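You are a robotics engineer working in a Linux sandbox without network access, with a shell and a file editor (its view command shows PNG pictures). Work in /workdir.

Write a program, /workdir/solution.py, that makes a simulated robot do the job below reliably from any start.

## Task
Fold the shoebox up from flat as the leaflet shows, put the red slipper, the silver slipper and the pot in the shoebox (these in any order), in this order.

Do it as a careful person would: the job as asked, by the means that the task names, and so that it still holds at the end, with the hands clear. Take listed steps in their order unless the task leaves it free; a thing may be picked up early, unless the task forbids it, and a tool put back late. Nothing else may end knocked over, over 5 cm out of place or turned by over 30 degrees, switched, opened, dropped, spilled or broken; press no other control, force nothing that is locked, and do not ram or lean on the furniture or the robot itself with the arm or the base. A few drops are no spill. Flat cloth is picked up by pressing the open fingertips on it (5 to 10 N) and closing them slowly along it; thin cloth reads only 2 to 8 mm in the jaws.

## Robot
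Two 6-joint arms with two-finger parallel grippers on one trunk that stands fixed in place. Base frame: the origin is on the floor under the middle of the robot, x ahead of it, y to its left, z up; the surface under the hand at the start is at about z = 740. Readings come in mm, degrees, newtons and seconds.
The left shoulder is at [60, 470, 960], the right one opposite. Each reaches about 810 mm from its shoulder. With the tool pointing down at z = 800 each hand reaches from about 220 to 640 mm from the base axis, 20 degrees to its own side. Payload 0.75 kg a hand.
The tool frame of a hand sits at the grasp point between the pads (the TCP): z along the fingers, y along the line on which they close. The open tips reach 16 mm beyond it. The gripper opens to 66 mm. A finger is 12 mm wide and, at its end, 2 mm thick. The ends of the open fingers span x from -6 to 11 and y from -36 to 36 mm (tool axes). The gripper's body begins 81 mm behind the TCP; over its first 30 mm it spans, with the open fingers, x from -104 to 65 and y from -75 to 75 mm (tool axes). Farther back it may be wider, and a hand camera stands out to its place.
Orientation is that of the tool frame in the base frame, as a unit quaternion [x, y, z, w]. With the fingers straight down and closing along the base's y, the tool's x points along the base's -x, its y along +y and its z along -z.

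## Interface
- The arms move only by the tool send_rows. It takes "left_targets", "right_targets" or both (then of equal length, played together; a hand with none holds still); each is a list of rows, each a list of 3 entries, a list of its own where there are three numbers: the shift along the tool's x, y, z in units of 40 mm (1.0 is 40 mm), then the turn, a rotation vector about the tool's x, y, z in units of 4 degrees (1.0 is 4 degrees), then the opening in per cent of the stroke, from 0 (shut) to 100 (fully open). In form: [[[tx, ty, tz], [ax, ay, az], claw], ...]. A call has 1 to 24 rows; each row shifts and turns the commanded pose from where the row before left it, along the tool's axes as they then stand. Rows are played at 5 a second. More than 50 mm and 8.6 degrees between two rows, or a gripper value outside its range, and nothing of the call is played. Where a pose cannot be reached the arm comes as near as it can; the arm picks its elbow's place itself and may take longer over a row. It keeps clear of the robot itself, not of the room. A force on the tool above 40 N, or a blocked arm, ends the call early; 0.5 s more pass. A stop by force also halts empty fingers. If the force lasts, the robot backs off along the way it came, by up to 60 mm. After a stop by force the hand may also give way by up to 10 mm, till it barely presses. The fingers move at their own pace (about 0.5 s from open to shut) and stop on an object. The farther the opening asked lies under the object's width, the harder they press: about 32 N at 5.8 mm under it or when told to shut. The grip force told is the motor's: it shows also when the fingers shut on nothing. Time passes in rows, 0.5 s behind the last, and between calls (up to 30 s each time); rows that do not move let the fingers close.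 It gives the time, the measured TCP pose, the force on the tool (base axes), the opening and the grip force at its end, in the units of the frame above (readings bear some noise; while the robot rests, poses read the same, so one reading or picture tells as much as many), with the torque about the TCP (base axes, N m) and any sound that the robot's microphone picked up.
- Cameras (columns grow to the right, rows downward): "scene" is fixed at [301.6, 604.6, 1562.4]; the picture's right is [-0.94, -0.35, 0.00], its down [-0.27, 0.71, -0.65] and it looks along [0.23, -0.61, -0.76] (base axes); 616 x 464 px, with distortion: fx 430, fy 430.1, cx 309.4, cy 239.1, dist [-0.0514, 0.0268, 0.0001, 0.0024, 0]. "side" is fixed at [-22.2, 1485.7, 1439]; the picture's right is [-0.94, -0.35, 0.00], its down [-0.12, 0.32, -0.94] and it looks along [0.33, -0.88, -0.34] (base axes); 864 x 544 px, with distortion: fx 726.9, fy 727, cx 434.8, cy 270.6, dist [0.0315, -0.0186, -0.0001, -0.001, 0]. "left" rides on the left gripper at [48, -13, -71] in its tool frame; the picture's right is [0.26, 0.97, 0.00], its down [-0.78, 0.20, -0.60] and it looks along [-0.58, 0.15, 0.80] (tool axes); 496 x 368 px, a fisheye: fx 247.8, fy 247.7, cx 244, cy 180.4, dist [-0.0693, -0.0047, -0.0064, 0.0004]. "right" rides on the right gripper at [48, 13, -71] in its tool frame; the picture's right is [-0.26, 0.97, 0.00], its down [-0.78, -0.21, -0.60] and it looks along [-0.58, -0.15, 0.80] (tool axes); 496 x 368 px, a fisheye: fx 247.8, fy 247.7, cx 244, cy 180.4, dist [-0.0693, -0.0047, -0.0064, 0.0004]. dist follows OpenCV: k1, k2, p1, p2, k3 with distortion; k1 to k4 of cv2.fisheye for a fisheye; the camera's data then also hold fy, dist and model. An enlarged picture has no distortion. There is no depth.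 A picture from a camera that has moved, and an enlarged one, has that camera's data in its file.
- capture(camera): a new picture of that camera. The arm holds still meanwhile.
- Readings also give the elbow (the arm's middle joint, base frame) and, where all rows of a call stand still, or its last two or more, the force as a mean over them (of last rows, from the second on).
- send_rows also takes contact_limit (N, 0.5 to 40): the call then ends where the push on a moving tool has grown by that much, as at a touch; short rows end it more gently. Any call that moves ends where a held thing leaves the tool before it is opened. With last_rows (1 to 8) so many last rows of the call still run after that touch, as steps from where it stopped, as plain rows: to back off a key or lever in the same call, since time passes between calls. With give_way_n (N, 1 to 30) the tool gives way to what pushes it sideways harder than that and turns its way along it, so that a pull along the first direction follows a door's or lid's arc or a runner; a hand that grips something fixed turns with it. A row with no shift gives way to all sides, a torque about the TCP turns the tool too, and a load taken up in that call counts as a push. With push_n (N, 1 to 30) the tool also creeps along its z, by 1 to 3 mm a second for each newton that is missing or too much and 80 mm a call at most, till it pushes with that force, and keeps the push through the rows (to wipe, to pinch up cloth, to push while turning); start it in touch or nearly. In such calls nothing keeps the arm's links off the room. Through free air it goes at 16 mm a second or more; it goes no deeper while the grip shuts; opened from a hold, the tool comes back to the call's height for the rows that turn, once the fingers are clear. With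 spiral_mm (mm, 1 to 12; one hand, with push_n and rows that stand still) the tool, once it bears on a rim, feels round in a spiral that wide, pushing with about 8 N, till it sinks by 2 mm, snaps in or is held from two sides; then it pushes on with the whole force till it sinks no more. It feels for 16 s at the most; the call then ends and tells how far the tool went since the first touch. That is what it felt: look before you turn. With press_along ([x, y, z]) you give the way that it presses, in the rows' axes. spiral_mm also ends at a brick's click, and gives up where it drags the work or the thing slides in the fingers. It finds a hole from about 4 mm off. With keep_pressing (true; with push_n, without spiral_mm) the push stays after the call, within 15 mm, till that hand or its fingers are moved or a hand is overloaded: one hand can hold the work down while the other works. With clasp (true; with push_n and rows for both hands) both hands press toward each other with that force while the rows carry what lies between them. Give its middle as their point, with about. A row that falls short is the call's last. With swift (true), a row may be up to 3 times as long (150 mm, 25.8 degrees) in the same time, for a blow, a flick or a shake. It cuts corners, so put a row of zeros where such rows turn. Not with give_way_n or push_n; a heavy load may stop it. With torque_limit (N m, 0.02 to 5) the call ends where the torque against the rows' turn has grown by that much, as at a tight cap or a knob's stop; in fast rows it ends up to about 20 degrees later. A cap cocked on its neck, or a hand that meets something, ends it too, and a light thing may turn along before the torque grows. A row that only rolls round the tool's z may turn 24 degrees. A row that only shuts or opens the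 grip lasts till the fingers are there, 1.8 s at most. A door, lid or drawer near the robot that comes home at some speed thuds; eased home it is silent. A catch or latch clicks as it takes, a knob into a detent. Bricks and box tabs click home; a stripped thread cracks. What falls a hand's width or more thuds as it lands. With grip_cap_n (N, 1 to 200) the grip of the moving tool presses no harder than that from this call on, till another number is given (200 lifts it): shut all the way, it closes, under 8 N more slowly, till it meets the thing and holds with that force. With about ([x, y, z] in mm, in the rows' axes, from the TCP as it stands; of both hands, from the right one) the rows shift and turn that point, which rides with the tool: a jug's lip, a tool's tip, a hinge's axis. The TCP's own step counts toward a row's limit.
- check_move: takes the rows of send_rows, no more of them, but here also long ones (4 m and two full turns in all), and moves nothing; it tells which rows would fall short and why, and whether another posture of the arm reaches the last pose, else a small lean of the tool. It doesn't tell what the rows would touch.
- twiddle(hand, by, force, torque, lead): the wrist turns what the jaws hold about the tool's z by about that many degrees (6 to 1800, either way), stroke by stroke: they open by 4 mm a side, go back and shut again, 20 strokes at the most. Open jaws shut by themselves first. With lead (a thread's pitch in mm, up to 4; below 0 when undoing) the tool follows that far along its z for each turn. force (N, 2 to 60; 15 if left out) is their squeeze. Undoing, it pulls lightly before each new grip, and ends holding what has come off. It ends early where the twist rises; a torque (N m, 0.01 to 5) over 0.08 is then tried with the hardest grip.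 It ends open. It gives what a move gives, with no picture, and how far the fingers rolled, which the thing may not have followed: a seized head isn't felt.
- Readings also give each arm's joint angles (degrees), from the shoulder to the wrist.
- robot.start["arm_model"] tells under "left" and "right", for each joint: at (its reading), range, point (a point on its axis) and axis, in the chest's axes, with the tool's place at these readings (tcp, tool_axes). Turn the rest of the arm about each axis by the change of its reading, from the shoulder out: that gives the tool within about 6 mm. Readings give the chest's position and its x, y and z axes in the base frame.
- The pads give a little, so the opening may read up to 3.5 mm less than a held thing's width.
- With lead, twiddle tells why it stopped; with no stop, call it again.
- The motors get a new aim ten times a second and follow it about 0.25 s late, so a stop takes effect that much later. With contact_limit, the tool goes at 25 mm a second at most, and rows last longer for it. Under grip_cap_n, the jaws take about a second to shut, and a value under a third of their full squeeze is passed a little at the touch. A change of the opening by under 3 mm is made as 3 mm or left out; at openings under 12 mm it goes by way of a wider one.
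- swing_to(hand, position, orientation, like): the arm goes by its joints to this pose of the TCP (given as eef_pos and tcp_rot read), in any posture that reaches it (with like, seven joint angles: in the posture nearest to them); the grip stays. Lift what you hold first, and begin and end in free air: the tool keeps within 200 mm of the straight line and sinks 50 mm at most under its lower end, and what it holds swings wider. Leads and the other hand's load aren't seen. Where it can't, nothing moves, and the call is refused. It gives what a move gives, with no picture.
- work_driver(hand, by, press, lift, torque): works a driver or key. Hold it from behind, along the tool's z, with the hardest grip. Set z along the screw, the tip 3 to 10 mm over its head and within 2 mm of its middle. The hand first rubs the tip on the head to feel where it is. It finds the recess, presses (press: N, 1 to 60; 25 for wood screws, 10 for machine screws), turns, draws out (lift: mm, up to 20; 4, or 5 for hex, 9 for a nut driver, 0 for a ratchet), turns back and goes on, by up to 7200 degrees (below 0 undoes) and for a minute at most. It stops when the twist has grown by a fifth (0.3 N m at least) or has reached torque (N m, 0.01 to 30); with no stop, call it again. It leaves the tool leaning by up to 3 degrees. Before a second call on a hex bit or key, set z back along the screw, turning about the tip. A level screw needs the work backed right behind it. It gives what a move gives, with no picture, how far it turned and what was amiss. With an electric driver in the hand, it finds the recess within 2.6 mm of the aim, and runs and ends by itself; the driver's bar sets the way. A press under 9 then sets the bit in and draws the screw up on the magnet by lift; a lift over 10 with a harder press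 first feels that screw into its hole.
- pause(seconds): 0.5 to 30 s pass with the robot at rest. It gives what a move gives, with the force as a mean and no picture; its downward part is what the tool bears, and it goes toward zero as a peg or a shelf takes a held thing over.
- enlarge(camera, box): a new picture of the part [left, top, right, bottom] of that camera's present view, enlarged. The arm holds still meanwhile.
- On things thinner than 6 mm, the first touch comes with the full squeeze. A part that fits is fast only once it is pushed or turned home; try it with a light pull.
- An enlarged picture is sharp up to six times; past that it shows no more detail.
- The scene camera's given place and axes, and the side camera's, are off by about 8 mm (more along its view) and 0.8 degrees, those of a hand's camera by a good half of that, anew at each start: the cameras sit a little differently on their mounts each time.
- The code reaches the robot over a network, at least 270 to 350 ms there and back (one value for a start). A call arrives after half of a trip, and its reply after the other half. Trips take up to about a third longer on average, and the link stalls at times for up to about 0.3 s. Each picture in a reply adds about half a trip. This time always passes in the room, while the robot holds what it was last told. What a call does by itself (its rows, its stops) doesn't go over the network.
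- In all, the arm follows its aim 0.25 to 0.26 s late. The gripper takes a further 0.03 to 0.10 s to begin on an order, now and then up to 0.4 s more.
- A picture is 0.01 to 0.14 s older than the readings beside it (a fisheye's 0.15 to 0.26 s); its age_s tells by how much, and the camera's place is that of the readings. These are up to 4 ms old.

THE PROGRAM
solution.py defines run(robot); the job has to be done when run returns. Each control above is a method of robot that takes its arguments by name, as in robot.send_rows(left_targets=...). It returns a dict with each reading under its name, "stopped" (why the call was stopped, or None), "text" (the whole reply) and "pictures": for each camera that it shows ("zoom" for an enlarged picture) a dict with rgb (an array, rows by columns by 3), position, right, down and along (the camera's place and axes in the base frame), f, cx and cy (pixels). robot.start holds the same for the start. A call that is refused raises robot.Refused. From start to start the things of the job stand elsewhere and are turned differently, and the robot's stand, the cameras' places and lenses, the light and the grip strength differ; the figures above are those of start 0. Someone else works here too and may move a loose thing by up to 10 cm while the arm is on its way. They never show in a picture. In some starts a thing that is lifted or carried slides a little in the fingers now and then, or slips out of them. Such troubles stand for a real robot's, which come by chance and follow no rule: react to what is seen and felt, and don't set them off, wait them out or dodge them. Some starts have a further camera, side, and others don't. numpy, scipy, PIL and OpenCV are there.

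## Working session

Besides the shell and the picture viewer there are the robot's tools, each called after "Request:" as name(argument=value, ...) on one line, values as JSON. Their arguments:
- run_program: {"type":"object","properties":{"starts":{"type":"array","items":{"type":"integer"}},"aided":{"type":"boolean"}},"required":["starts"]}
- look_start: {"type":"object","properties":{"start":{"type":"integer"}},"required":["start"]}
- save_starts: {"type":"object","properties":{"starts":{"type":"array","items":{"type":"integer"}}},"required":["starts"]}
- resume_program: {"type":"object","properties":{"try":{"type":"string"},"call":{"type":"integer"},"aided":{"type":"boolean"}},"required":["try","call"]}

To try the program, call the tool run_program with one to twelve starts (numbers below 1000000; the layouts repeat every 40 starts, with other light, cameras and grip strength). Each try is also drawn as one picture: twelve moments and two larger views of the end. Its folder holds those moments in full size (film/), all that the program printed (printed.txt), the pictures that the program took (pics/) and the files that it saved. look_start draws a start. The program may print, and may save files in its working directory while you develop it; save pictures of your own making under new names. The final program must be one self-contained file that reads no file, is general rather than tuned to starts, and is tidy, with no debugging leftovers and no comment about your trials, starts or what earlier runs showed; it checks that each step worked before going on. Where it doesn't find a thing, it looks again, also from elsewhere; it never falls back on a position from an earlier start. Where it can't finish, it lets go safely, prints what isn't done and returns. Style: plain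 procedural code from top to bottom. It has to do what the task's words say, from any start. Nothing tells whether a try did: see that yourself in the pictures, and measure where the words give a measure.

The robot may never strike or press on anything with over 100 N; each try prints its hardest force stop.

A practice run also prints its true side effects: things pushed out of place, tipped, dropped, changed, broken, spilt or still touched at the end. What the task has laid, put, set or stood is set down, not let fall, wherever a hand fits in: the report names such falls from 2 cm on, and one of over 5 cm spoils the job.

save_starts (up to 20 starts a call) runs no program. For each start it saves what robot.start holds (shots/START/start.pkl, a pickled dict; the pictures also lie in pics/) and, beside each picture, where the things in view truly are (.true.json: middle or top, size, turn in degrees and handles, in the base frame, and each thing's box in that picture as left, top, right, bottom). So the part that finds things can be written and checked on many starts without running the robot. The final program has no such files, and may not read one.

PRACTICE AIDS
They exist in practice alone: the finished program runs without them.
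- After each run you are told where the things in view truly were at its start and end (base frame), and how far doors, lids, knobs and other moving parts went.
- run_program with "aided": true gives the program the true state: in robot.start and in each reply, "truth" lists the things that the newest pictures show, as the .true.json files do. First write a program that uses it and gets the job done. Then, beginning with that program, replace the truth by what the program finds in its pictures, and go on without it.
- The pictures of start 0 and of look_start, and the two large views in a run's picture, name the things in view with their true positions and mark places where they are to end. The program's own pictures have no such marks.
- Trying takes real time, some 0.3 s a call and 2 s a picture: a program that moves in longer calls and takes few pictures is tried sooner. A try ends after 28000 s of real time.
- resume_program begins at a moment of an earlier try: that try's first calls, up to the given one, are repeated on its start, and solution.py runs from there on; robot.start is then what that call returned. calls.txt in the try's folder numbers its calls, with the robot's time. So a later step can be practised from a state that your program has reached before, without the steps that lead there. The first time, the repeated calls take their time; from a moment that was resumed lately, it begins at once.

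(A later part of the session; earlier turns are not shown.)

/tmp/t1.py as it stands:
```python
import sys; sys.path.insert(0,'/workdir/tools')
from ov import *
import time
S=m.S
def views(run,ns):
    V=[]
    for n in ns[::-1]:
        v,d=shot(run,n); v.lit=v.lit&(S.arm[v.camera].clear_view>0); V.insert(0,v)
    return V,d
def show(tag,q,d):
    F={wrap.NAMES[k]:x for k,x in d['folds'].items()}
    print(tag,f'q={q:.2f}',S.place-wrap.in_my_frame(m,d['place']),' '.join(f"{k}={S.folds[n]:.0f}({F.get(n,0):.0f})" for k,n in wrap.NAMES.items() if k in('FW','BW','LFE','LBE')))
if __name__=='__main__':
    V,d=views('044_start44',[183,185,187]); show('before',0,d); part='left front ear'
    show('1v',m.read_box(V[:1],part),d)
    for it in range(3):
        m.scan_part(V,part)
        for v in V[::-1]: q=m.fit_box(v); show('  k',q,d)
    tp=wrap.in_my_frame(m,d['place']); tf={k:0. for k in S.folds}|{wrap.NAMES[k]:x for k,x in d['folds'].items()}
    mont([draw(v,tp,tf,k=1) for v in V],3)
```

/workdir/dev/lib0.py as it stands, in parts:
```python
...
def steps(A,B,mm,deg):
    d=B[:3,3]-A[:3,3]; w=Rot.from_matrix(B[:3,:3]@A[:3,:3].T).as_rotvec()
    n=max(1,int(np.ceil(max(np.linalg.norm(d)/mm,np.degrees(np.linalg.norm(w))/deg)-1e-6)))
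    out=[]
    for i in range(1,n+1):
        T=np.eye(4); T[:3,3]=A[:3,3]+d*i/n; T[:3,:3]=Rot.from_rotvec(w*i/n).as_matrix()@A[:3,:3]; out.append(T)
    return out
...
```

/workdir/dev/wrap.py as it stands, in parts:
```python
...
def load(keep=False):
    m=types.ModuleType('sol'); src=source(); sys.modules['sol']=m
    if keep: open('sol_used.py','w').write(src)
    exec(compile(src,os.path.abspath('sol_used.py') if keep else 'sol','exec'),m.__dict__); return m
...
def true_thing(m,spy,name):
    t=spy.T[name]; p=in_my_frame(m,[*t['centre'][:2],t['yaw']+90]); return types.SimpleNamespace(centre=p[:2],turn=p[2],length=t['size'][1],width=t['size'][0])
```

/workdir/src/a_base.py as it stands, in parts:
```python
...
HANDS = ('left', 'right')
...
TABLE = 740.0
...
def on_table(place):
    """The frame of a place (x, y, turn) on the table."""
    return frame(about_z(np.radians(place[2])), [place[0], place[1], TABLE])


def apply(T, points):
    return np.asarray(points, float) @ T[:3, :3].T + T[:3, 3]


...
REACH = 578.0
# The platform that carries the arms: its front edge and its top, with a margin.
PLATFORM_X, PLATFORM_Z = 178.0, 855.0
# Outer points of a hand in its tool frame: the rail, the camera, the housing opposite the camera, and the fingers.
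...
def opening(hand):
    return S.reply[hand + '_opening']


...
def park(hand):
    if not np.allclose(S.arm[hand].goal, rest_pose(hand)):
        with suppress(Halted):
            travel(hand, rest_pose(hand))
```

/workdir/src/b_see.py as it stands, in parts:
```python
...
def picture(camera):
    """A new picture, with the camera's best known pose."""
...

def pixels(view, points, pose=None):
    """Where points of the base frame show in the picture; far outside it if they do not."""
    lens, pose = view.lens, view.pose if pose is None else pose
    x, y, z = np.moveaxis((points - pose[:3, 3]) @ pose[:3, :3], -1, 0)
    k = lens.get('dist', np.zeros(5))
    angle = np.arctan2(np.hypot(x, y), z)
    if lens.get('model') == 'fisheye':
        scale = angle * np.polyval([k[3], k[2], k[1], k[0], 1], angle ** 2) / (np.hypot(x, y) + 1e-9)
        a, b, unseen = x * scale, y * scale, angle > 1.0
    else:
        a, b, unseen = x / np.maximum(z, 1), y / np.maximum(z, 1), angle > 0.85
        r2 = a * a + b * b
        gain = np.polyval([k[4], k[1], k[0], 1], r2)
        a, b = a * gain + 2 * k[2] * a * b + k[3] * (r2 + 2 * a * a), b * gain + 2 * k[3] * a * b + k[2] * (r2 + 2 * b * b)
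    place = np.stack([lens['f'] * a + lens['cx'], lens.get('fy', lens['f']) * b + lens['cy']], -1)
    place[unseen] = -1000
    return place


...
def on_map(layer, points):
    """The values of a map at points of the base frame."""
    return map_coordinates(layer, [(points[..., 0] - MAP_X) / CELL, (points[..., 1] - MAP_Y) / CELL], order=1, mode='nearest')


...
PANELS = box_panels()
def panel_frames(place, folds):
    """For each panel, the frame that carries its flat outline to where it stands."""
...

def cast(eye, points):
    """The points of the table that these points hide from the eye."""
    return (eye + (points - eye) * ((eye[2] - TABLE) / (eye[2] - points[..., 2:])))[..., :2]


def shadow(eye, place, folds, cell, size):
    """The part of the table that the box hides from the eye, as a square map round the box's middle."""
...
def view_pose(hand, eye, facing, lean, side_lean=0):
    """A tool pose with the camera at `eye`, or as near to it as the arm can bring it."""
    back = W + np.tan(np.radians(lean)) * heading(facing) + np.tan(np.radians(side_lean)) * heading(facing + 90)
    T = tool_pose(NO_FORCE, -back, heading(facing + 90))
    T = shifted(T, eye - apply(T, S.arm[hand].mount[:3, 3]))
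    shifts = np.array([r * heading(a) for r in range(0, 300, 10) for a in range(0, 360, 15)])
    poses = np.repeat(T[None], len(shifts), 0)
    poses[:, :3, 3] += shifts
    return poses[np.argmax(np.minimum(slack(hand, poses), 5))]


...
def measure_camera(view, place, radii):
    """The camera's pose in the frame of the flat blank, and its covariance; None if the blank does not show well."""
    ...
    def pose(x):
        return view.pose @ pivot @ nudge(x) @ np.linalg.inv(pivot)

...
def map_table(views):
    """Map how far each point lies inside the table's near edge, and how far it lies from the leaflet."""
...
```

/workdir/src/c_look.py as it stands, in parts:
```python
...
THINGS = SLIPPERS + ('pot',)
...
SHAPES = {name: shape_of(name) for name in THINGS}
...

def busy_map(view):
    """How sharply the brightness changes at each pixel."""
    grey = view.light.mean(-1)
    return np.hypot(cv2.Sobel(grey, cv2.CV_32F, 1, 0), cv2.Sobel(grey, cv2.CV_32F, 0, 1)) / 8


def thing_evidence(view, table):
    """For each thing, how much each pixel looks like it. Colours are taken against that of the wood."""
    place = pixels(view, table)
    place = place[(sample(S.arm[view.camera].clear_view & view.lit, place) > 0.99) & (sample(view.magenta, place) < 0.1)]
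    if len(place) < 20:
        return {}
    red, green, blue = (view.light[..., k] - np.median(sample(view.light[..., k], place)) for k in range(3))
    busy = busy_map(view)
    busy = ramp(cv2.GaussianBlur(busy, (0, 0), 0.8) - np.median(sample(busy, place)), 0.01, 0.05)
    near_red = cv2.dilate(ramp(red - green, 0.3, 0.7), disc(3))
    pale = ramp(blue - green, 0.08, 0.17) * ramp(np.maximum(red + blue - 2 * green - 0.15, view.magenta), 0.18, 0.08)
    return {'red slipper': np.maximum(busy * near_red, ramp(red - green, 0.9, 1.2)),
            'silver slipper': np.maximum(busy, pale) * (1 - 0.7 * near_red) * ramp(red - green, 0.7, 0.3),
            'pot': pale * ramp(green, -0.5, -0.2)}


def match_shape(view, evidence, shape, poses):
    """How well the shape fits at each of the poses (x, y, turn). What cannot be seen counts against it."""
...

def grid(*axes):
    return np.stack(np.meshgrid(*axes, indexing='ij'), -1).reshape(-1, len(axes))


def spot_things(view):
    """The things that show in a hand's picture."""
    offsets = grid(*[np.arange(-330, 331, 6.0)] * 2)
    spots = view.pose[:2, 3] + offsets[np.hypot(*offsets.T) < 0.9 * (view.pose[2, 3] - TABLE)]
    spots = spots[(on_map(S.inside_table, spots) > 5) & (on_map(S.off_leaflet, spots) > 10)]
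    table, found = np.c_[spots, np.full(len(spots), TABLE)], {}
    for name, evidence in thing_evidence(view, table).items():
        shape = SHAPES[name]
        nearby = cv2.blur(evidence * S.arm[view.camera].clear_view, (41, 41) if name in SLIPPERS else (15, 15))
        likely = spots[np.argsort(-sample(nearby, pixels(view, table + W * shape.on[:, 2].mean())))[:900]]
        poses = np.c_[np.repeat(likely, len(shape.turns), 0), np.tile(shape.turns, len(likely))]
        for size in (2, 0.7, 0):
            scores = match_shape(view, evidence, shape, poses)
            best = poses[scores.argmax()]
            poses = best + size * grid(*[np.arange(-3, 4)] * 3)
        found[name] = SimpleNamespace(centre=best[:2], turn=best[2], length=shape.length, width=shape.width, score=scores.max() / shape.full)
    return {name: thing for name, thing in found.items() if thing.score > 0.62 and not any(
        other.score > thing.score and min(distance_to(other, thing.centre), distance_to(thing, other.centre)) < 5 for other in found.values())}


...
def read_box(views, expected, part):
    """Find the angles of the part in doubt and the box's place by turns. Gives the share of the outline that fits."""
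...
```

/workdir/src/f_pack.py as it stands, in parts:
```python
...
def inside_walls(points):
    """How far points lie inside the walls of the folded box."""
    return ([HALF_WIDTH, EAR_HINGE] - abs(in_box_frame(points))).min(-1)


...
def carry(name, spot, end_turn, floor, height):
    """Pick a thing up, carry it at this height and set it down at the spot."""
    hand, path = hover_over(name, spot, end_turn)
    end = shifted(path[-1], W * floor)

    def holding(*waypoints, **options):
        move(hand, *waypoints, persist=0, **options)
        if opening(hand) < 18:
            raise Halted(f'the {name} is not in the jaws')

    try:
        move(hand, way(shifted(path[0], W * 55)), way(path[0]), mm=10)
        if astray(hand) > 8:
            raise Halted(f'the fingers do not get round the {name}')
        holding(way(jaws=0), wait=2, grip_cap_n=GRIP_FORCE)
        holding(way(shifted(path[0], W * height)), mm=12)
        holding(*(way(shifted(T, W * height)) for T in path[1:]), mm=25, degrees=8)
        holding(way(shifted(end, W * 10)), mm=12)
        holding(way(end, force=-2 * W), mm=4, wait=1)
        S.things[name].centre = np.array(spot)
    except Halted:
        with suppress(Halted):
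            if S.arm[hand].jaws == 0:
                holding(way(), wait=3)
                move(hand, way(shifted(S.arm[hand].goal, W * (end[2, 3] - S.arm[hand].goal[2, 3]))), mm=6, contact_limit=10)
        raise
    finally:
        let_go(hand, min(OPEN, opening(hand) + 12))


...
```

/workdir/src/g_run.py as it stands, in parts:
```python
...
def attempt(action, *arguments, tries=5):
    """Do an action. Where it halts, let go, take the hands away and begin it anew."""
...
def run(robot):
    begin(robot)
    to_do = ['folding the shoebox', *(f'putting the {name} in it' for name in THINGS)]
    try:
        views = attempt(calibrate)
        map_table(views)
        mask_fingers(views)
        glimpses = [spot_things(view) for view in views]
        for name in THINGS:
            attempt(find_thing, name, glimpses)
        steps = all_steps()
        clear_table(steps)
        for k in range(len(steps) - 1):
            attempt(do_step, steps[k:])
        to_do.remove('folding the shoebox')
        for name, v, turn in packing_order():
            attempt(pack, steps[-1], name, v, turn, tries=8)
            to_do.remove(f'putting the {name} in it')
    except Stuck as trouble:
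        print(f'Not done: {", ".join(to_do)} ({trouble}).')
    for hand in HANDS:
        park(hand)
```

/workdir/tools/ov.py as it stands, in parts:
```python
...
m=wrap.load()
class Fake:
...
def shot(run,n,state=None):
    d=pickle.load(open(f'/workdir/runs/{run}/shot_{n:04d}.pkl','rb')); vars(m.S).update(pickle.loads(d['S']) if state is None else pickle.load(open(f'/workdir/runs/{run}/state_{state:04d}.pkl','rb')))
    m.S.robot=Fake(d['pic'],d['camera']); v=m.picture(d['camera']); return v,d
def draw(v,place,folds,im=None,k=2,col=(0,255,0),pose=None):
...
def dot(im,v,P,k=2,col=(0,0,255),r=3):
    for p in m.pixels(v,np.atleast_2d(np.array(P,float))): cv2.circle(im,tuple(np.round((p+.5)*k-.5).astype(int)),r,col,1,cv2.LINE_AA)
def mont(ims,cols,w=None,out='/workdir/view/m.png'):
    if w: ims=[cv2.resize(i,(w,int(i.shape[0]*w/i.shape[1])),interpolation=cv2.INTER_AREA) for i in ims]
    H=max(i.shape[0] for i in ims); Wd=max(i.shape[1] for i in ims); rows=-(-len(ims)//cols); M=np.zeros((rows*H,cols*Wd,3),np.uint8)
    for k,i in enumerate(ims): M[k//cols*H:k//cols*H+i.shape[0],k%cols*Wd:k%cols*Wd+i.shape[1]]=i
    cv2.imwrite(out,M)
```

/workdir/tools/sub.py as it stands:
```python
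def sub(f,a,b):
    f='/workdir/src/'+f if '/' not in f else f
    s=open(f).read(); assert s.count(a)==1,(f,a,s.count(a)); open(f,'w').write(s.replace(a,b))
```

```bash
cd /workdir; cat > /tmp/t4.py <<'EOF'
from t1 import *
ims=[]
for run,n in (('047_start47',303),('047_start55',303),('047_start54',None)):
    if n is None: continue
    v,d=shot(run,n)
    offsets = m.grid(*[np.arange(-330, 331, 6.0)] * 2)
    spots = v.pose[:2, 3] + offsets[np.hypot(*offsets.T) < 0.9 * (v.pose[2, 3] - 740)]
    spots = spots[(m.on_map(S.inside_table, spots) > 5) & (m.on_map(S.off_leaflet, spots) > 10)]
    ev=m.thing_evidence(v,np.c_[spots,np.full(len(spots),740)])
    t=wrap.true_thing(m,types.SimpleNamespace(T=d['T']),'red slipper')
    print(run,t.centre,[m.match_shape(v,ev['red slipper'],m.SHAPES['red slipper'],np.array([[*t.centre,t.turn+a]]))/.85 for a in (0,180)],{k:(x.centre,x.score) for k,x in m.spot_things(v).items()})
    ims+=[v.lens['rgb'][...,::-1],cv2.cvtColor(np.uint8(ev['red slipper']*255),cv2.COLOR_GRAY2BGR)]
import glob
n=int(sorted(glob.glob('/workdir/runs/047_start56/shot_009*'))[1][-8:-4]); v,d=shot('047_start56',n); print(n)
ims+=[draw(v,S.place,S.folds,k=1),cv2.cvtColor(np.uint8(np.clip(v.magenta*500+128,0,255)),cv2.COLOR_GRAY2BGR)]
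mont([ims[i] for i in (0,2,4,1,3,5)],3)
EOF
cd /tmp; python3 t4.py; sed -n '/^> set_aside silver slipper @70/,/^> set_aside silver slipper @85/p' /workdir/runs/047_start56/log.txt | cut -c1-200
```

```text
047_start47 [374.9  46.6] [array([0.7], dtype=float32), array([0.2], dtype=float32)] {'red slipper': (array([351.9,  80. ]), np.float32(0.69467425))}
047_start55 [360.6  45.5] [array([0.9], dtype=float32), array([0.3], dtype=float32)] {'red slipper': (array([381.8,  85.5]), np.float32(0.7047419))}
92
> set_aside silver slipper @70 [291 -88 -30.3] 
#71 152s look_down:840 swin   
#72 154s look_down:841 swin   
#73 154s look_down:842 capt   
  found silver slipper [ 333.  -360.3] 45 s=0.97 inbox [ 173.  -223.6] err [ 0.2 -1.7] -1
  plan right [ 333.  -360.3   44.6] [ 336.  -404.    44.6] (0, 0)
#74 158s hover_over:1373 swin   
#75 158s hover_over:1374 capt   
#76 162s carry:1393  R[ 1 -0  0] F[2 1 4] o66.0/0   
#77 165s carry:1396  R[ 0 -1 -1] F[ 1 -0  8] o47.0/12   
#78 166s carry:1397  R[-0 -1 -1] F[-1  0 -7] o48.0/0   
#79 168s carry:1398  R[ 2 43  0] F[-1 -1 -1] o16.3/0  STOP stopped in row 1 (right hand): the held thing left the tool; the commanded pose is now the measured  
#80 170s carry:1405  R[-0  0 -0] F[ 0 -0 -1] o0.0/26   
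#81 171s let_go:340  R[ 0 -0  0] F[-2 -2 -1] o12.0/0   
#82 173s let_go:341  R[-2 -1 -2] F[-2  1 -6] o12.0/0   
< set_aside @82 HALTED stopped in row 1 (right hand): the held thing left the tool; the commanded pose is now the measured  [291 -88 -30.3] 
#83 174s let_go:340  L[-1  1 -0] F[ 2 -0 -1] o66.0/0   
#84 176s let_go:340  R[-1 -2 -1] F[ 0  0 -7] o30.0/0   
#85 178s attempt:1473 swin   
> set_aside silver slipper @85 [291 -88 -30.3] 
```

View /workdir/view/m.png

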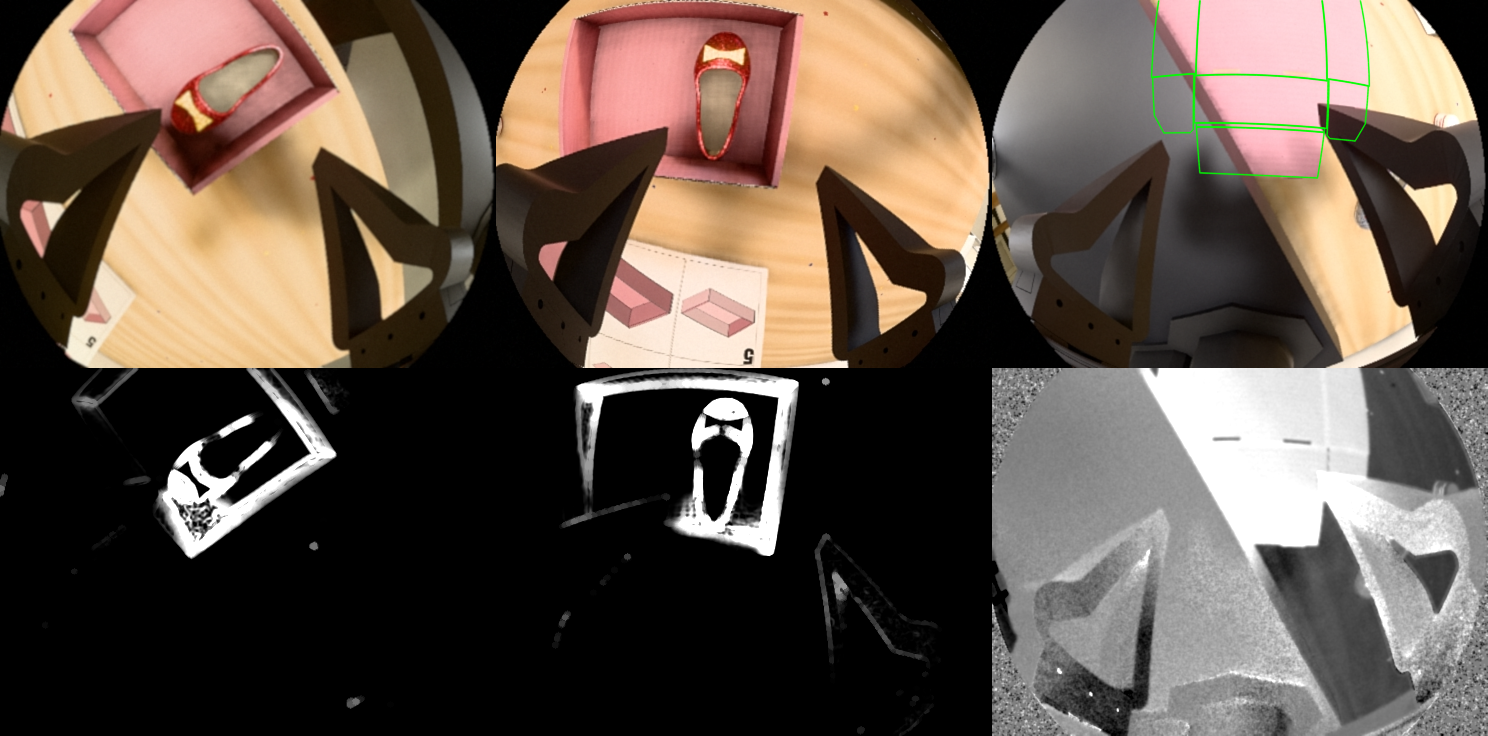

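```bash
cd /workdir; cat > /tmp/t5.py <<'EOF'
from t1 import *
v,d=shot('047_start56',92); im=draw(v,S.place,S.folds,k=2); print(v.pose[:3,3])
for x,z,c in ((160,830,(0,0,255)),(170,835,(255,0,0)),(178,855,(0,255,255))):
    dot(im,v,[[x,y,z] for y in range(-500,200,15)],2,c,2)
v2,d=shot('047_start47',303); im2=draw(v2,S.place,S.folds,k=2);print(v2.pose[:3,3])
for x,z,c in ((160,830,(0,0,255)),(170,835,(255,0,0)),(178,855,(0,255,255))):
    dot(im2,v2,[[x,y,z] for y in range(-500,400,15)],2,c,2)
mont([im,im2],2,700)
EOF
cd /tmp; python3 t5.py; grep -h -E 'carry:139[678]' /workdir/runs/047_start4[679]/log.txt | awk '{for(i=1;i<=NF;i++) if($i ~ /^o[0-9]/) printf "%s ",$i}'
```

```text
[ 219.7 -204.9 1022.4]
[373.9  45.3 990.1]
o45.2/13 o45.0/13 o45.0/13 o46.9/12 o46.9/13 o46.9/13 o45.6/13 o45.6/13 o45.4/13 o34.8/12 o34.8/13 o34.8/12 o47.0/13 o47.0/14 o47.0/13 o47.0/12 o47.0/11 o47.0/12 o46.8/14 o46.8/14 o46.8/14 o44.6/13 o44.6/13 o44.6/14 o45.4/14 o45.0/14 o45.0/14 o45.0/14 o45.0/14 o45.0/14 o34.9/14 o34.9/14 o34.9/14 
```

View /workdir/view/m.png

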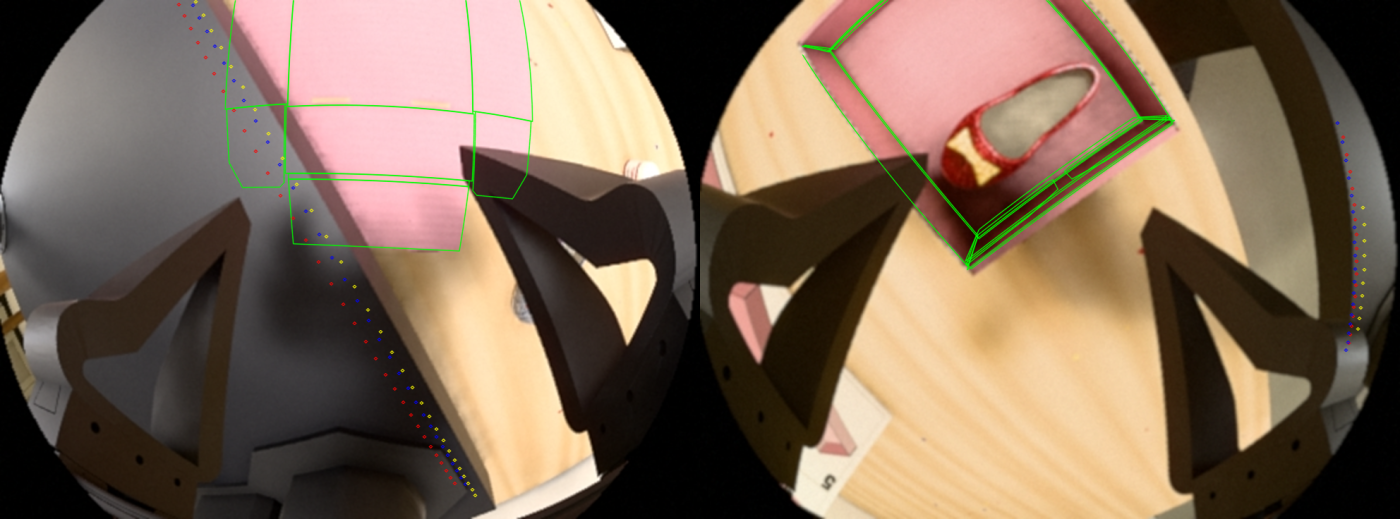

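```bash
cd /workdir; python3 - <<'EOF'
import sys; sys.path.insert(0,'tools')
from sub import sub
sub('a_base.py',"""# The platform that carries the arms: its front edge and its top, with a margin.
PLATFORM_X, PLATFORM_Z = 178.0, 855.0""","""# The platform that carries the arms: its front edge, its top and its underside, with a margin.
PLATFORM_X, PLATFORM_Z, PLATFORM_LOW = 178.0, 855.0, 775.0""")
sub('b_see.py',"""    place[unseen] = -1000
""","""    for level in (PLATFORM_LOW, PLATFORM_Z):
        unseen |= cast(pose[:3, 3], points, level)[..., 0] < PLATFORM_X
    place[unseen] = -1000
""")
sub('b_see.py','''def cast(eye, points):
    """The points of the table that these points hide from the eye."""
    return (eye + (points - eye) * ((eye[2] - TABLE) / (eye[2] - points[..., 2:])))[..., :2]


''','')
sub('b_see.py','''def pixels(view, points, pose=None):''','''def cast(eye, points, level=TABLE):
    """Where the lines of sight to these points cross a level."""
    return (eye + (points - eye) * ((eye[2] - level) / (eye[2] - points[..., 2:])))[..., :2]


def pixels(view, points, pose=None):''')
sub('c_look.py','''def thing_evidence(view, table):''','''def off_walls(view):
    """The pixels that no standing part of the box covers."""
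    mask = np.ones(view.lit.shape, np.uint8)
    for name, T in panel_frames(S.place, S.folds).items():
        if abs(T[2, 2]) < 0.9:
            outline = PANELS[name].outline
            for pixel in pixels(view, apply(T, grid(*map(np.arange, outline.min(0), outline.max(0) + 1, [3] * 3)))):
                cv2.circle(mask, pixel.astype(int).tolist(), 6, 0, -1)
    return mask


def thing_evidence(view, table):''')
sub('c_look.py','''def grid(*axes):
    return np.stack(np.meshgrid(*axes, indexing='ij'), -1).reshape(-1, len(axes))


''','')
sub('c_look.py','''def busy_map(view):''','''def grid(*axes):
    return np.stack(np.meshgrid(*axes, indexing='ij'), -1).reshape(-1, len(axes))


def busy_map(view):''')
sub('c_look.py',"""    table, found = np.c_[spots, np.full(len(spots), TABLE)], {}
    for name, evidence in thing_evidence(view, table).items():
        shape = SHAPES[name]
""","""    table, free, found = np.c_[spots, np.full(len(spots), TABLE)], off_walls(view), {}
    for name, evidence in thing_evidence(view, table).items():
        shape, evidence = SHAPES[name], evidence * free
""")
sub('g_run.py',"""            attempt(pack, steps[-1], name, v, turn, tries=8)
            to_do.remove(f'putting the {name} in it')
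    except Stuck as trouble:
        print(f'Not done: {", ".join(to_do)} ({trouble}).')
    for hand in HANDS:
        park(hand)
""","""            try:
                attempt(pack, steps[-1], name, v, turn, tries=8)
                to_do.remove(f'putting the {name} in it')
            except Stuck as trouble:
                troubles.append(str(trouble))
    except Stuck as trouble:
        troubles.append(str(trouble))
    for hand in HANDS:
        park(hand)
    if to_do:
        print(f'Not done: {", ".join(to_do)} ({"; ".join(troubles)}).')
""")
sub('g_run.py',"""    to_do = ['folding the shoebox', *(f'putting the {name} in it' for name in THINGS)]""","""    to_do, troubles = ['folding the shoebox', *(f'putting the {name} in it' for name in THINGS)], []""")
EOF
cat > /tmp/t6.py <<'EOF'
from t1 import *
import glob,os
res=[]
for run in sys.argv[1:]:
  for r in sorted(glob.glob(f'/workdir/runs/{run}_start*')):
    r=os.path.basename(r); out=[]
    for f in sorted(glob.glob(f'/workdir/runs/{r}/shot_*.pkl')):
        d=pickle.load(open(f,'rb'))
        if not d['tag'].startswith('look_down'): continue
        st=pickle.loads(d['S'])
        if st['folds']['left outer']<70 or d['place'] is None: continue
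        v,d=shot(r,d['n']); S.caution=0
        if abs(d['place'][2])>90: continue
        sp=types.SimpleNamespace(T=d['T']); T={n:wrap.true_thing(m,sp,n) for n in m.THINGS if n in d['T']}
        near={n:t for n,t in T.items() if np.linalg.norm(t.centre-v.pose[:2,3])<40 and m.inside_walls(t.centre)>0}
        if not near and m.inside_walls(v.pose[:2,3])<-60: continue
        F=m.spot_things(v)
        for n,t in near.items(): out.append(f'{n[0]}{F[n].score:.2f}/{np.linalg.norm(F[n].centre-t.centre):.0f}' if n in F else f'{n[0]}MISS#{d["n"]}')
        for n,t in F.items():
            if n not in T or np.linalg.norm(t.centre-T[n].centre)>12: out.append(f'FALSE{n[0]}{t.score:.2f}#{d["n"]}')
    print(r,*out,flush=True)
EOF
cd /tmp; time python3 t6.py 047 044
```

```text
047_start46 r1.07/1 s0.95/2 p1.00/1
047_start47 r0.90/3 FALSEr0.89#319
047_start49 r1.00/2 s0.96/1 p1.00/1
047_start51 r0.92/2 s0.95/2 p1.00/2
047_start54 r1.00/2 s1.05/1 p1.00/1 FALSEr0.65#338
047_start55 r0.98/3 FALSEr0.82#325
047_start56
047_start57
047_start58 r1.06/2 s0.95/2 p1.00/1
047_start60 r1.00/2 s1.08/2 p1.00/2
044_start2 r1.07/0 s0.91/3 p1.00/2
044_start41 r1.11/2 s0.93/3 p1.00/1
044_start43 r1.06/2 s1.05/2 p1.00/2
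044_start44 r1.03/2 s0.93/2 p1.00/1
044_start46
044_start57
real	1m21.769s
user	1m27.891s
sys	0m10.914s
```

```bash
cd /workdir; cat > /tmp/t7.py <<'EOF'
from t1 import *
ims=[]
for r,n in (('047_start47',319),('047_start54',338),('047_start55',325)):
    v,d=shot(r,n); S.caution=0; im=draw(v,S.place,S.folds,k=1)
    for k,t in m.spot_things(v).items():
        sh=m.SHAPES[k]; dot(im,v,m.apply(m.on_table([*t.centre,t.turn]),sh.on),1,(255,0,0),1); print(r,k,t.centre,round(t.score,2),v.pose[:2,3])
    ims.append(im)
mont(ims,3)
EOF
cd /tmp; python3 t7.py
```

```text
047_start47 red slipper [378.2  32.4] 0.89 [ 360.2 -149.6]
047_start47 silver slipper [ 362.2 -378.9] 0.67 [ 360.2 -149.6]
047_start54 red slipper [359.8  43.1] 0.65 [373.8 -60.9]
047_start54 silver slipper [371.1 -15.6] 0.87 [373.8 -60.9]
047_start54 pot [375.8 -66.2] 1.0 [373.8 -60.9]
047_start55 red slipper [362.5  29.8] 0.82 [ 357.2 -153.5]
```

View /workdir/view/m.png

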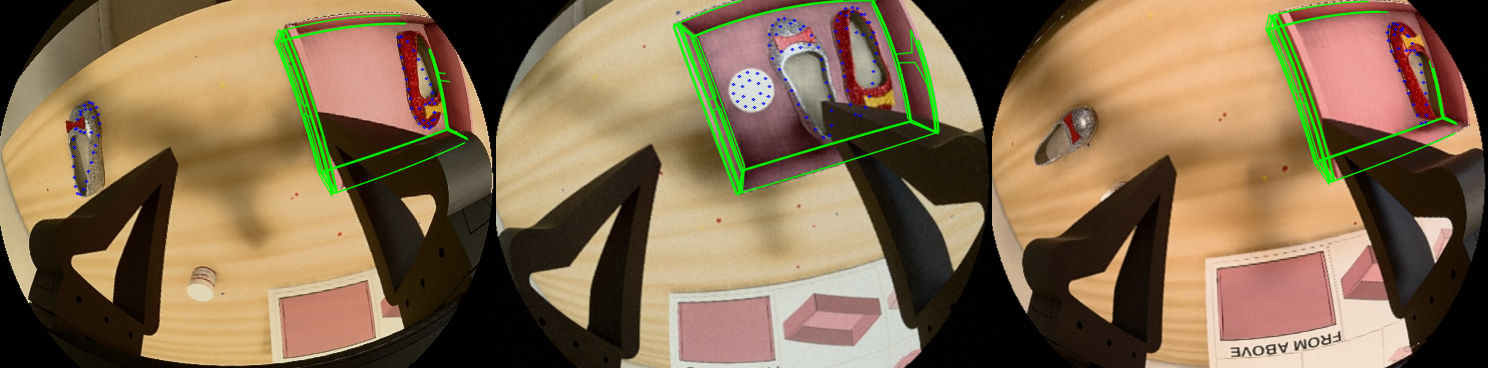

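```bash
cd /workdir; python3 - <<'EOF'
import sys; sys.path.insert(0,'tools')
from sub import sub
sub('f_pack.py',"opening(hand) + 12))","opening(hand) + 10))")
sub('b_see.py','''    """A tool pose with the camera at `eye`, or as near to it as the arm can bring it."""
''','''    """A tool pose with the camera at `eye`, or as near to it as the arm can bring it, ahead of the platform."""
    eye = np.r_[max(eye[0], PLATFORM_X + 70), eye[1:]]
''')
EOF
cat > /tmp/t8.py <<'EOF'
from t1 import *
import glob,os,copy
V,d=views('047_start56',[92]); S.caution=0; e=dict(S.folds); show('1v',m.read_box(V,e,None),d)
for r in sorted(glob.glob('/workdir/runs/047_start*')):
    r=os.path.basename(r); D=[pickle.load(open(f,'rb')) for f in sorted(glob.glob(f'/workdir/runs/{r}/shot_*.pkl'))[:24]]
    late=next(st for st in (pickle.loads(d['S']) for d in D) if 'G' in st); vars(S).update(late); V=[]
    for d in D:
        if d['tag'].startswith('calibrate'): S.robot=Fake(d['pic'],d['camera']); V.append(m.picture(d['camera']))
    old=(S.inside_table.copy(),S.off_leaflet.copy()); m.map_table(V); P=np.array([[300.,-300],[300,0],[300,300]])
    ok=sum(m.measure_camera(v,S.place,(8,5,3,3)) is not None for v in V)
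    print(r,300-m.on_map(old[0],P),300-m.on_map(S.inside_table,P),m.on_map(old[1],P)-m.on_map(S.off_leaflet,P),ok)
EOF
cd /tmp; python3 t8.py
```

```text
1v q=0.94 [-0.3 -0.3  0. ] FW=0(0) BW=0(0) LFE=0(0) LBE=0(0)
047_start46 [249. 246. 243.] [249. 246. 243.] [0. 0. 0.] 16
047_start47 [253.5 252.  250.5] [253.5 252.  250.5] [0. 0. 0.] 16
047_start49 [248.5 250.  251.5] [248.5 250.  251.5] [0. 0. 0.] 16
047_start51 [243. 246. 249.] [243. 246. 249.] [0. 0. 0.] 16
047_start54 [203.5 202.  200.5] [203.5 202.  200.5] [0. 0. 0.] 16
047_start55 [173.5 172.  170.5] [176. 170. 164.] [0. 0. 0.] 16
047_start56 [178.5 174.  169.5] [170.5 172.  173.5] [0. 0. 0.] 16
047_start57 [172.5 174.  175.5] [175. 172. 169.] [0. 0. 0.] 16
047_start58 [192.5 194.  195.5] [192.5 194.  195.5] [0. 0. 0.] 16
047_start60 [176. 176. 176.] [176. 176. 176.] [0. 0. 0.] 16
```

Request:
run_program(starts=[56,61,62,63,65,66,67,68,70,71], aided=true)

```text
start 56: the program ran to its end; ended at 729 s after 328 calls; force stops 0; side effects: none; picture: runs/048_start56/film.png
truly, at the start (base frame, mm): shoebox middle [291.0, -88.0, 741.0], turned -120.0 degrees; red slipper middle [362.0, 297.0, 758.0], turned 41.0 degrees; shoebox inside top [294.0, -90.0, 742.0], turned -120.0 degrees; silver slipper middle [327.0, -367.0, 758.0], turned -45.0 degrees; pot middle [460.0, -340.0, 759.0], turned -90.0 degrees; shoebox left outer wall middle [359.0, 28.0, 741.0], turned to 0.0 degrees (shut 90.0, open 0.0); shoebox left front ear middle [271.0, 82.0, 741.0], turned to 0.0 degrees (shut 90.0, open 0.0); shoebox front wall middle [201.0, -36.0, 741.0], turned to 0.0 degrees (shut 90.0, open 0.0); shoebox left wall top middle [374.0, 54.0, 741.0], turned to 0.0 degrees (shut 90.0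, open 0.0); shoebox right back ear middle [310.0, -259.0, 741.0], turned to 0.0 degrees (shut 90.0, open 0.0); shoebox left inner wall middle [390.0, 80.0, 741.0], turned to 0.0 degrees (shut 90.0, open 0.0); shoebox left back ear middle [449.0, -22.0, 741.0], turned to 0.0 degrees (shut 90.0, open 0.0); shoebox back wall middle [381.0, -141.0, 741.0], turned to 0.0 degrees (shut 90.0, open 0.0); shoebox right outer wall middle [223.0, -204.0, 741.0], turned to 0.0 degrees (shut 90.0, open 0.0); shoebox right inner wall middle [192.0, -257.0, 741.0], turned to 0.0 degrees (shut 90.0, open 0.0); shoebox right wall top middle [207.0, -231.0, 741.0], turned to 0.0 degrees (shut 90.0, open 0.0)
truly, at the end (base frame, mm): shoebox middle [355.0, -22.0, 741.0], turned -85.0 degrees; red slipper middle [350.0, 28.0, 760.0], turned 96.0 degrees; shoebox inside top [359.0, -21.0, 742.0], turned -85.0 degrees; silver slipper middle [351.0, -35.0, 760.0], turned -88.0 degrees; pot middle [359.0, -91.0, 761.0], turned -94.0 degrees; shoebox right wall top middle [364.0, -125.0, 798.0], turned to 88.6 degrees (shut 90.0, open 0.0); shoebox right front ear middle [323.0, -129.0, 768.0], turned to 89.6 degrees (shut 90.0, open 0.0); shoebox right outer wall middle [365.0, -127.0, 770.0], turned to 89.5 degrees (shut 90.0, open 0.0); shoebox right inner wall middle [364.0, -122.0, 770.0], turned to 90.7 degrees (shut 90.0, open 0.0); shoebox left wall top middle [346.0, 82.0, 798.0], turned to 89.5 degrees (shut 90.0, open 0.0); shoebox right back ear middle [406.0, -121.0, 768.0], turned to 89.6 degrees (shut 90.0, open 0.0); shoebox left outer wall middle [346.0, 84.0, 770.0], turned to 89.5 degrees (shut 90.0, open 0.0); shoebox left back ear middle [387.0, 85.0, 768.0], turned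 to 89.6 degrees (shut 90.0, open 0.0); shoebox left inner wall middle [346.0, 79.0, 770.0], turned to 89.8 degrees (shut 90.0, open 0.0); shoebox left front ear middle [304.0, 78.0, 768.0], turned to 89.6 degrees (shut 90.0, open 0.0); shoebox front wall middle [279.0, -29.0, 770.0], turned to 89.4 degrees (shut 90.0, open 0.0)
truly, parts that move: shoebox left outer wall turns from 90 (shut) to 0 (open) degrees: 0 at the start, -0.1 to 90.4 on the way, 89.5 at the end; shoebox left front ear turns from 90 (shut) to 0 (open) degrees: 0 at the start, -72.9 to 159.7 on the way, 89.6 at the end; shoebox front wall turns from 90 (shut) to 0 (open) degrees: 0 at the start, 0 to 162.4 on the way, 89.4 at the end; shoebox left wall top turns from 90 (shut) to 0 (open) degrees: 0 at the start, 0 to 101.6 on the way, 89.5 at the end; shoebox right back ear turns from 90 (shut) to 0 (open) degrees: 0 at the start, -73.4 to 160.1 on the way, 89.6 at the end; shoebox left inner wall turns from 90 (shut) to 0 (open) degrees: 0 at the start, 0 to 105.2 on the way, 89.8 at the end; shoebox left back ear turns from 90 (shut) to 0 (open) degrees: 0 at the start, -73.4 to 158.6 on the way, 89.6 at the end; shoebox back wall turns from 90 (shut) to 0 (open) degrees: 0 at the start, 0 to 162.6 on the way, 89.9 at the end

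start 61: the program ran to its end; ended at 813 s after 367 calls; force stops 1, the hardest at 40 N; side effects: none; picture: runs/048_start61/film.png
truly, at the start (base frame, mm): shoebox middle [415.0, -16.0, 741.0], turned -86.0 degrees; red slipper middle [399.0, 316.0, 758.0], turned -68.0 degrees; shoebox inside top [419.0, -16.0, 742.0], turned -86.0 degrees; silver slipper middle [360.0, -316.0, 758.0], turned -60.0 degrees; pot middle [577.0, -293.0, 759.0], turned -83.0 degrees; shoebox right front ear middle [321.0, -160.0, 741.0], turned to 0.0 degrees (shut 90.0, open 0.0); shoebox right inner wall middle [428.0, -211.0, 741.0], turned to 0.0 degrees (shut 90.0, open 0.0); shoebox right wall top middle [426.0, -181.0, 741.0], turned to 0.0 degrees (shut 90.0, open 0.0); shoebox right outer wall middle [424.0, -150.0, 741.0], turned to 0.0 degrees (shut 90.0, open 0.0); shoebox left front ear middle [302.0, 115.0, 741.0], turned to 0.0 degrees (shut 90.0, open 0.0); shoebox left outer wall middle [405.0, 118.0, 741.0], turned to 0.0 degrees (shut 90.0, open 0.0); shoebox left wall top middle [403.0, 149.0, 741.0], turned to 0.0 degrees (shut 90.0, open 0.0); shoebox left inner wall middle [401.0, 179.0, 741.0], turned to 0.0 degrees (shut 90.0, open 0.0); shoebox front wall middle [310.0, -23.0, 741.0], turned to 0.0 degrees (shut 90.0, open 0.0); shoebox right back ear middle [527.0, -146.0, 741.0], turned to 0.0 degrees (shut 90.0, open 0.0); shoebox left back ear middle [508.0, 129.0, 741.0], turned to 0.0 degrees (shut 90.0, open 0.0)
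truly, at the end (base frame, mm): shoebox middle [386.0, 0.0, 741.0], turned -83.0 degrees; red slipper middle [381.0, 53.0, 760.0], turned -85.0 degrees; shoebox inside top [390.0, 1.0, 742.0], turned -83.0 degrees; silver slipper middle [384.0, -15.0, 760.0], turned -86.0 degrees; pot middle [393.0, -72.0, 761.0], turned -87.0 degrees; shoebox left wall top middle [374.0, 104.0, 798.0], turned to 88.9 degrees (shut 90.0, open 0.0); shoebox right wall top middle [398.0, -103.0, 798.0], turned to 88.7 degrees (shut 90.0, open 0.0); shoebox right front ear middle [356.0, -107.0, 768.0], turned to 89.6 degrees (shut 90.0, open 0.0); shoebox left outer wall middle [373.0, 106.0, 770.0], turned to 89.5 degrees (shut 90.0, open 0.0); shoebox right outer wall middle [398.0, -105.0, 770.0], turned to 89.5 degrees (shut 90.0, open 0.0); shoebox left front ear middle [332.0, 99.0, 768.0], turned to 89.6 degrees (shut 90.0, open 0.0); shoebox left inner wall middle [374.0, 101.0, 770.0], turned to 90.4 degrees (shut 90.0, open 0.0); shoebox right inner wall middle [397.0, -100.0, 770.0], turned to 90.6 degrees (shut 90.0, open 0.0); shoebox left back ear middle [415.0, 108.0, 768.0], turned to 89.6 degrees (shut 90.0, open 0.0); shoebox right back ear middle [439.0, -98.0, 768.0], turned to 89.6 degrees (shut 90.0, open 0.0); shoebox front wall middle [310.0, -8.0, 770.0], turned to 89.9 degrees (shut 90.0, open 0.0)
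truly, parts that move: shoebox right front ear turns from 90 (shut) to 0 (open) degrees: 0 at the start, -72.8 to 160 on the way, 89.6 at the end; shoebox right inner wall turns from 90 (shut) to 0 (open) degrees: 0 at the start, 0 to 99.4 on the way, 90.6 at the end; shoebox right wall top turns from 90 (shut) to 0 (open) degrees: 0 at the start, 0 to 103.8 on the way, 88.7 at the end; shoebox right outer wall turns from 90 (shut) to 0 (open) degrees: 0 at the start, -0.1 to 90.4 on the way, 89.5 at the end; shoebox left front ear turns from 90 (shut) to 0 (open) degrees: 0 at the start, -72.8 to 159.6 on the way, 89.6 at the end; shoebox left outer wall turns from 90 (shut) to 0 (open) degrees: 0 at the start, -0.1 to 90.4 on the way, 89.5 at the end; shoebox left wall top turns from 90 (shut) to 0 (open) degrees: 0 at the start, 0 to 104 on the way, 88.9 at the end; shoebox left inner wall turns from 90 (shut) to 0 (open) degrees: 0 at the start, 0 to 102.8 on the way, 90.4 at the end

start 62: the program ran to its end; ended at 864 s after 405 calls; force stops 0; side effects: none; picture: runs/048_start62/film.png
truly, at the start (base frame, mm): shoebox middle [414.0, 5.0, 741.0], turned -72.0 degrees; red slipper middle [386.0, 346.0, 758.0], turned 78.0 degrees; shoebox inside top [417.0, 6.0, 742.0], turned -72.0 degrees; silver slipper middle [304.0, -254.0, 758.0], turned -97.0 degrees; pot middle [517.0, -290.0, 759.0], turned -86.0 degrees; shoebox left outer wall middle [372.0, 133.0, 741.0], turned to 0.0 degrees (shut 90.0, open 0.0); shoebox left wall top middle [363.0, 162.0, 741.0], turned to 0.0 degrees (shut 90.0, open 0.0); shoebox left front ear middle [273.0, 104.0, 741.0], turned to 0.0 degrees (shut 90.0, open 0.0); shoebox right front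 ear middle [358.0, -158.0, 741.0], turned to 0.0 degrees (shut 90.0, open 0.0); shoebox right inner wall middle [474.0, -181.0, 741.0], turned to 0.0 degrees (shut 90.0, open 0.0); shoebox left inner wall middle [353.0, 191.0, 741.0], turned to 0.0 degrees (shut 90.0, open 0.0); shoebox right wall top middle [465.0, -153.0, 741.0], turned to 0.0 degrees (shut 90.0, open 0.0); shoebox right outer wall middle [455.0, -123.0, 741.0], turned to 0.0 degrees (shut 90.0, open 0.0); shoebox front wall middle [314.0, -28.0, 741.0], turned to 0.0 degrees (shut 90.0, open 0.0); shoebox left back ear middle [469.0, 167.0, 741.0], turned to 0.0 degrees (shut 90.0, open 0.0); shoebox back wall middle [513.0, 37.0, 741.0], turned to 0.0 degrees (shut 90.0, open 0.0)
truly, at the end (base frame, mm): shoebox middle [371.0, 2.0, 741.0], turned -84.0 degrees; red slipper middle [364.0, 52.0, 760.0], turned 96.0 degrees; shoebox inside top [375.0, 2.0, 742.0], turned -84.0 degrees; silver slipper middle [371.0, -14.0, 760.0], turned -83.0 degrees; pot middle [379.0, -65.0, 761.0], turned -90.0 degrees; shoebox left wall top middle [360.0, 105.0, 798.0], turned to 88.6 degrees (shut 90.0, open 0.0); shoebox right wall top middle [382.0, -101.0, 798.0], turned to 88.1 degrees (shut 90.0, open 0.0); shoebox right front ear middle [340.0, -105.0, 768.0], turned to 89.6 degrees (shut 90.0, open 0.0); shoebox left outer wall middle [360.0, 107.0, 770.0], turned to 89.5 degrees (shut 90.0, open 0.0); shoebox right outer wall middle [382.0, -104.0, 770.0], turned to 89.5 degrees (shut 90.0, open 0.0); shoebox left inner wall middle [361.0, 102.0, 770.0], turned to 90.7 degrees (shut 90.0, open 0.0); shoebox right inner wall middle [382.0, -98.0, 770.0], turned to 91.2 degrees (shut 90.0, open 0.0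); shoebox left front ear middle [319.0, 101.0, 768.0], turned to 89.6 degrees (shut 90.0, open 0.0); shoebox left back ear middle [402.0, 109.0, 768.0], turned to 89.6 degrees (shut 90.0, open 0.0); shoebox right back ear middle [423.0, -97.0, 768.0], turned to 89.6 degrees (shut 90.0, open 0.0); shoebox front wall middle [295.0, -6.0, 770.0], turned to 89.3 degrees (shut 90.0, open 0.0)
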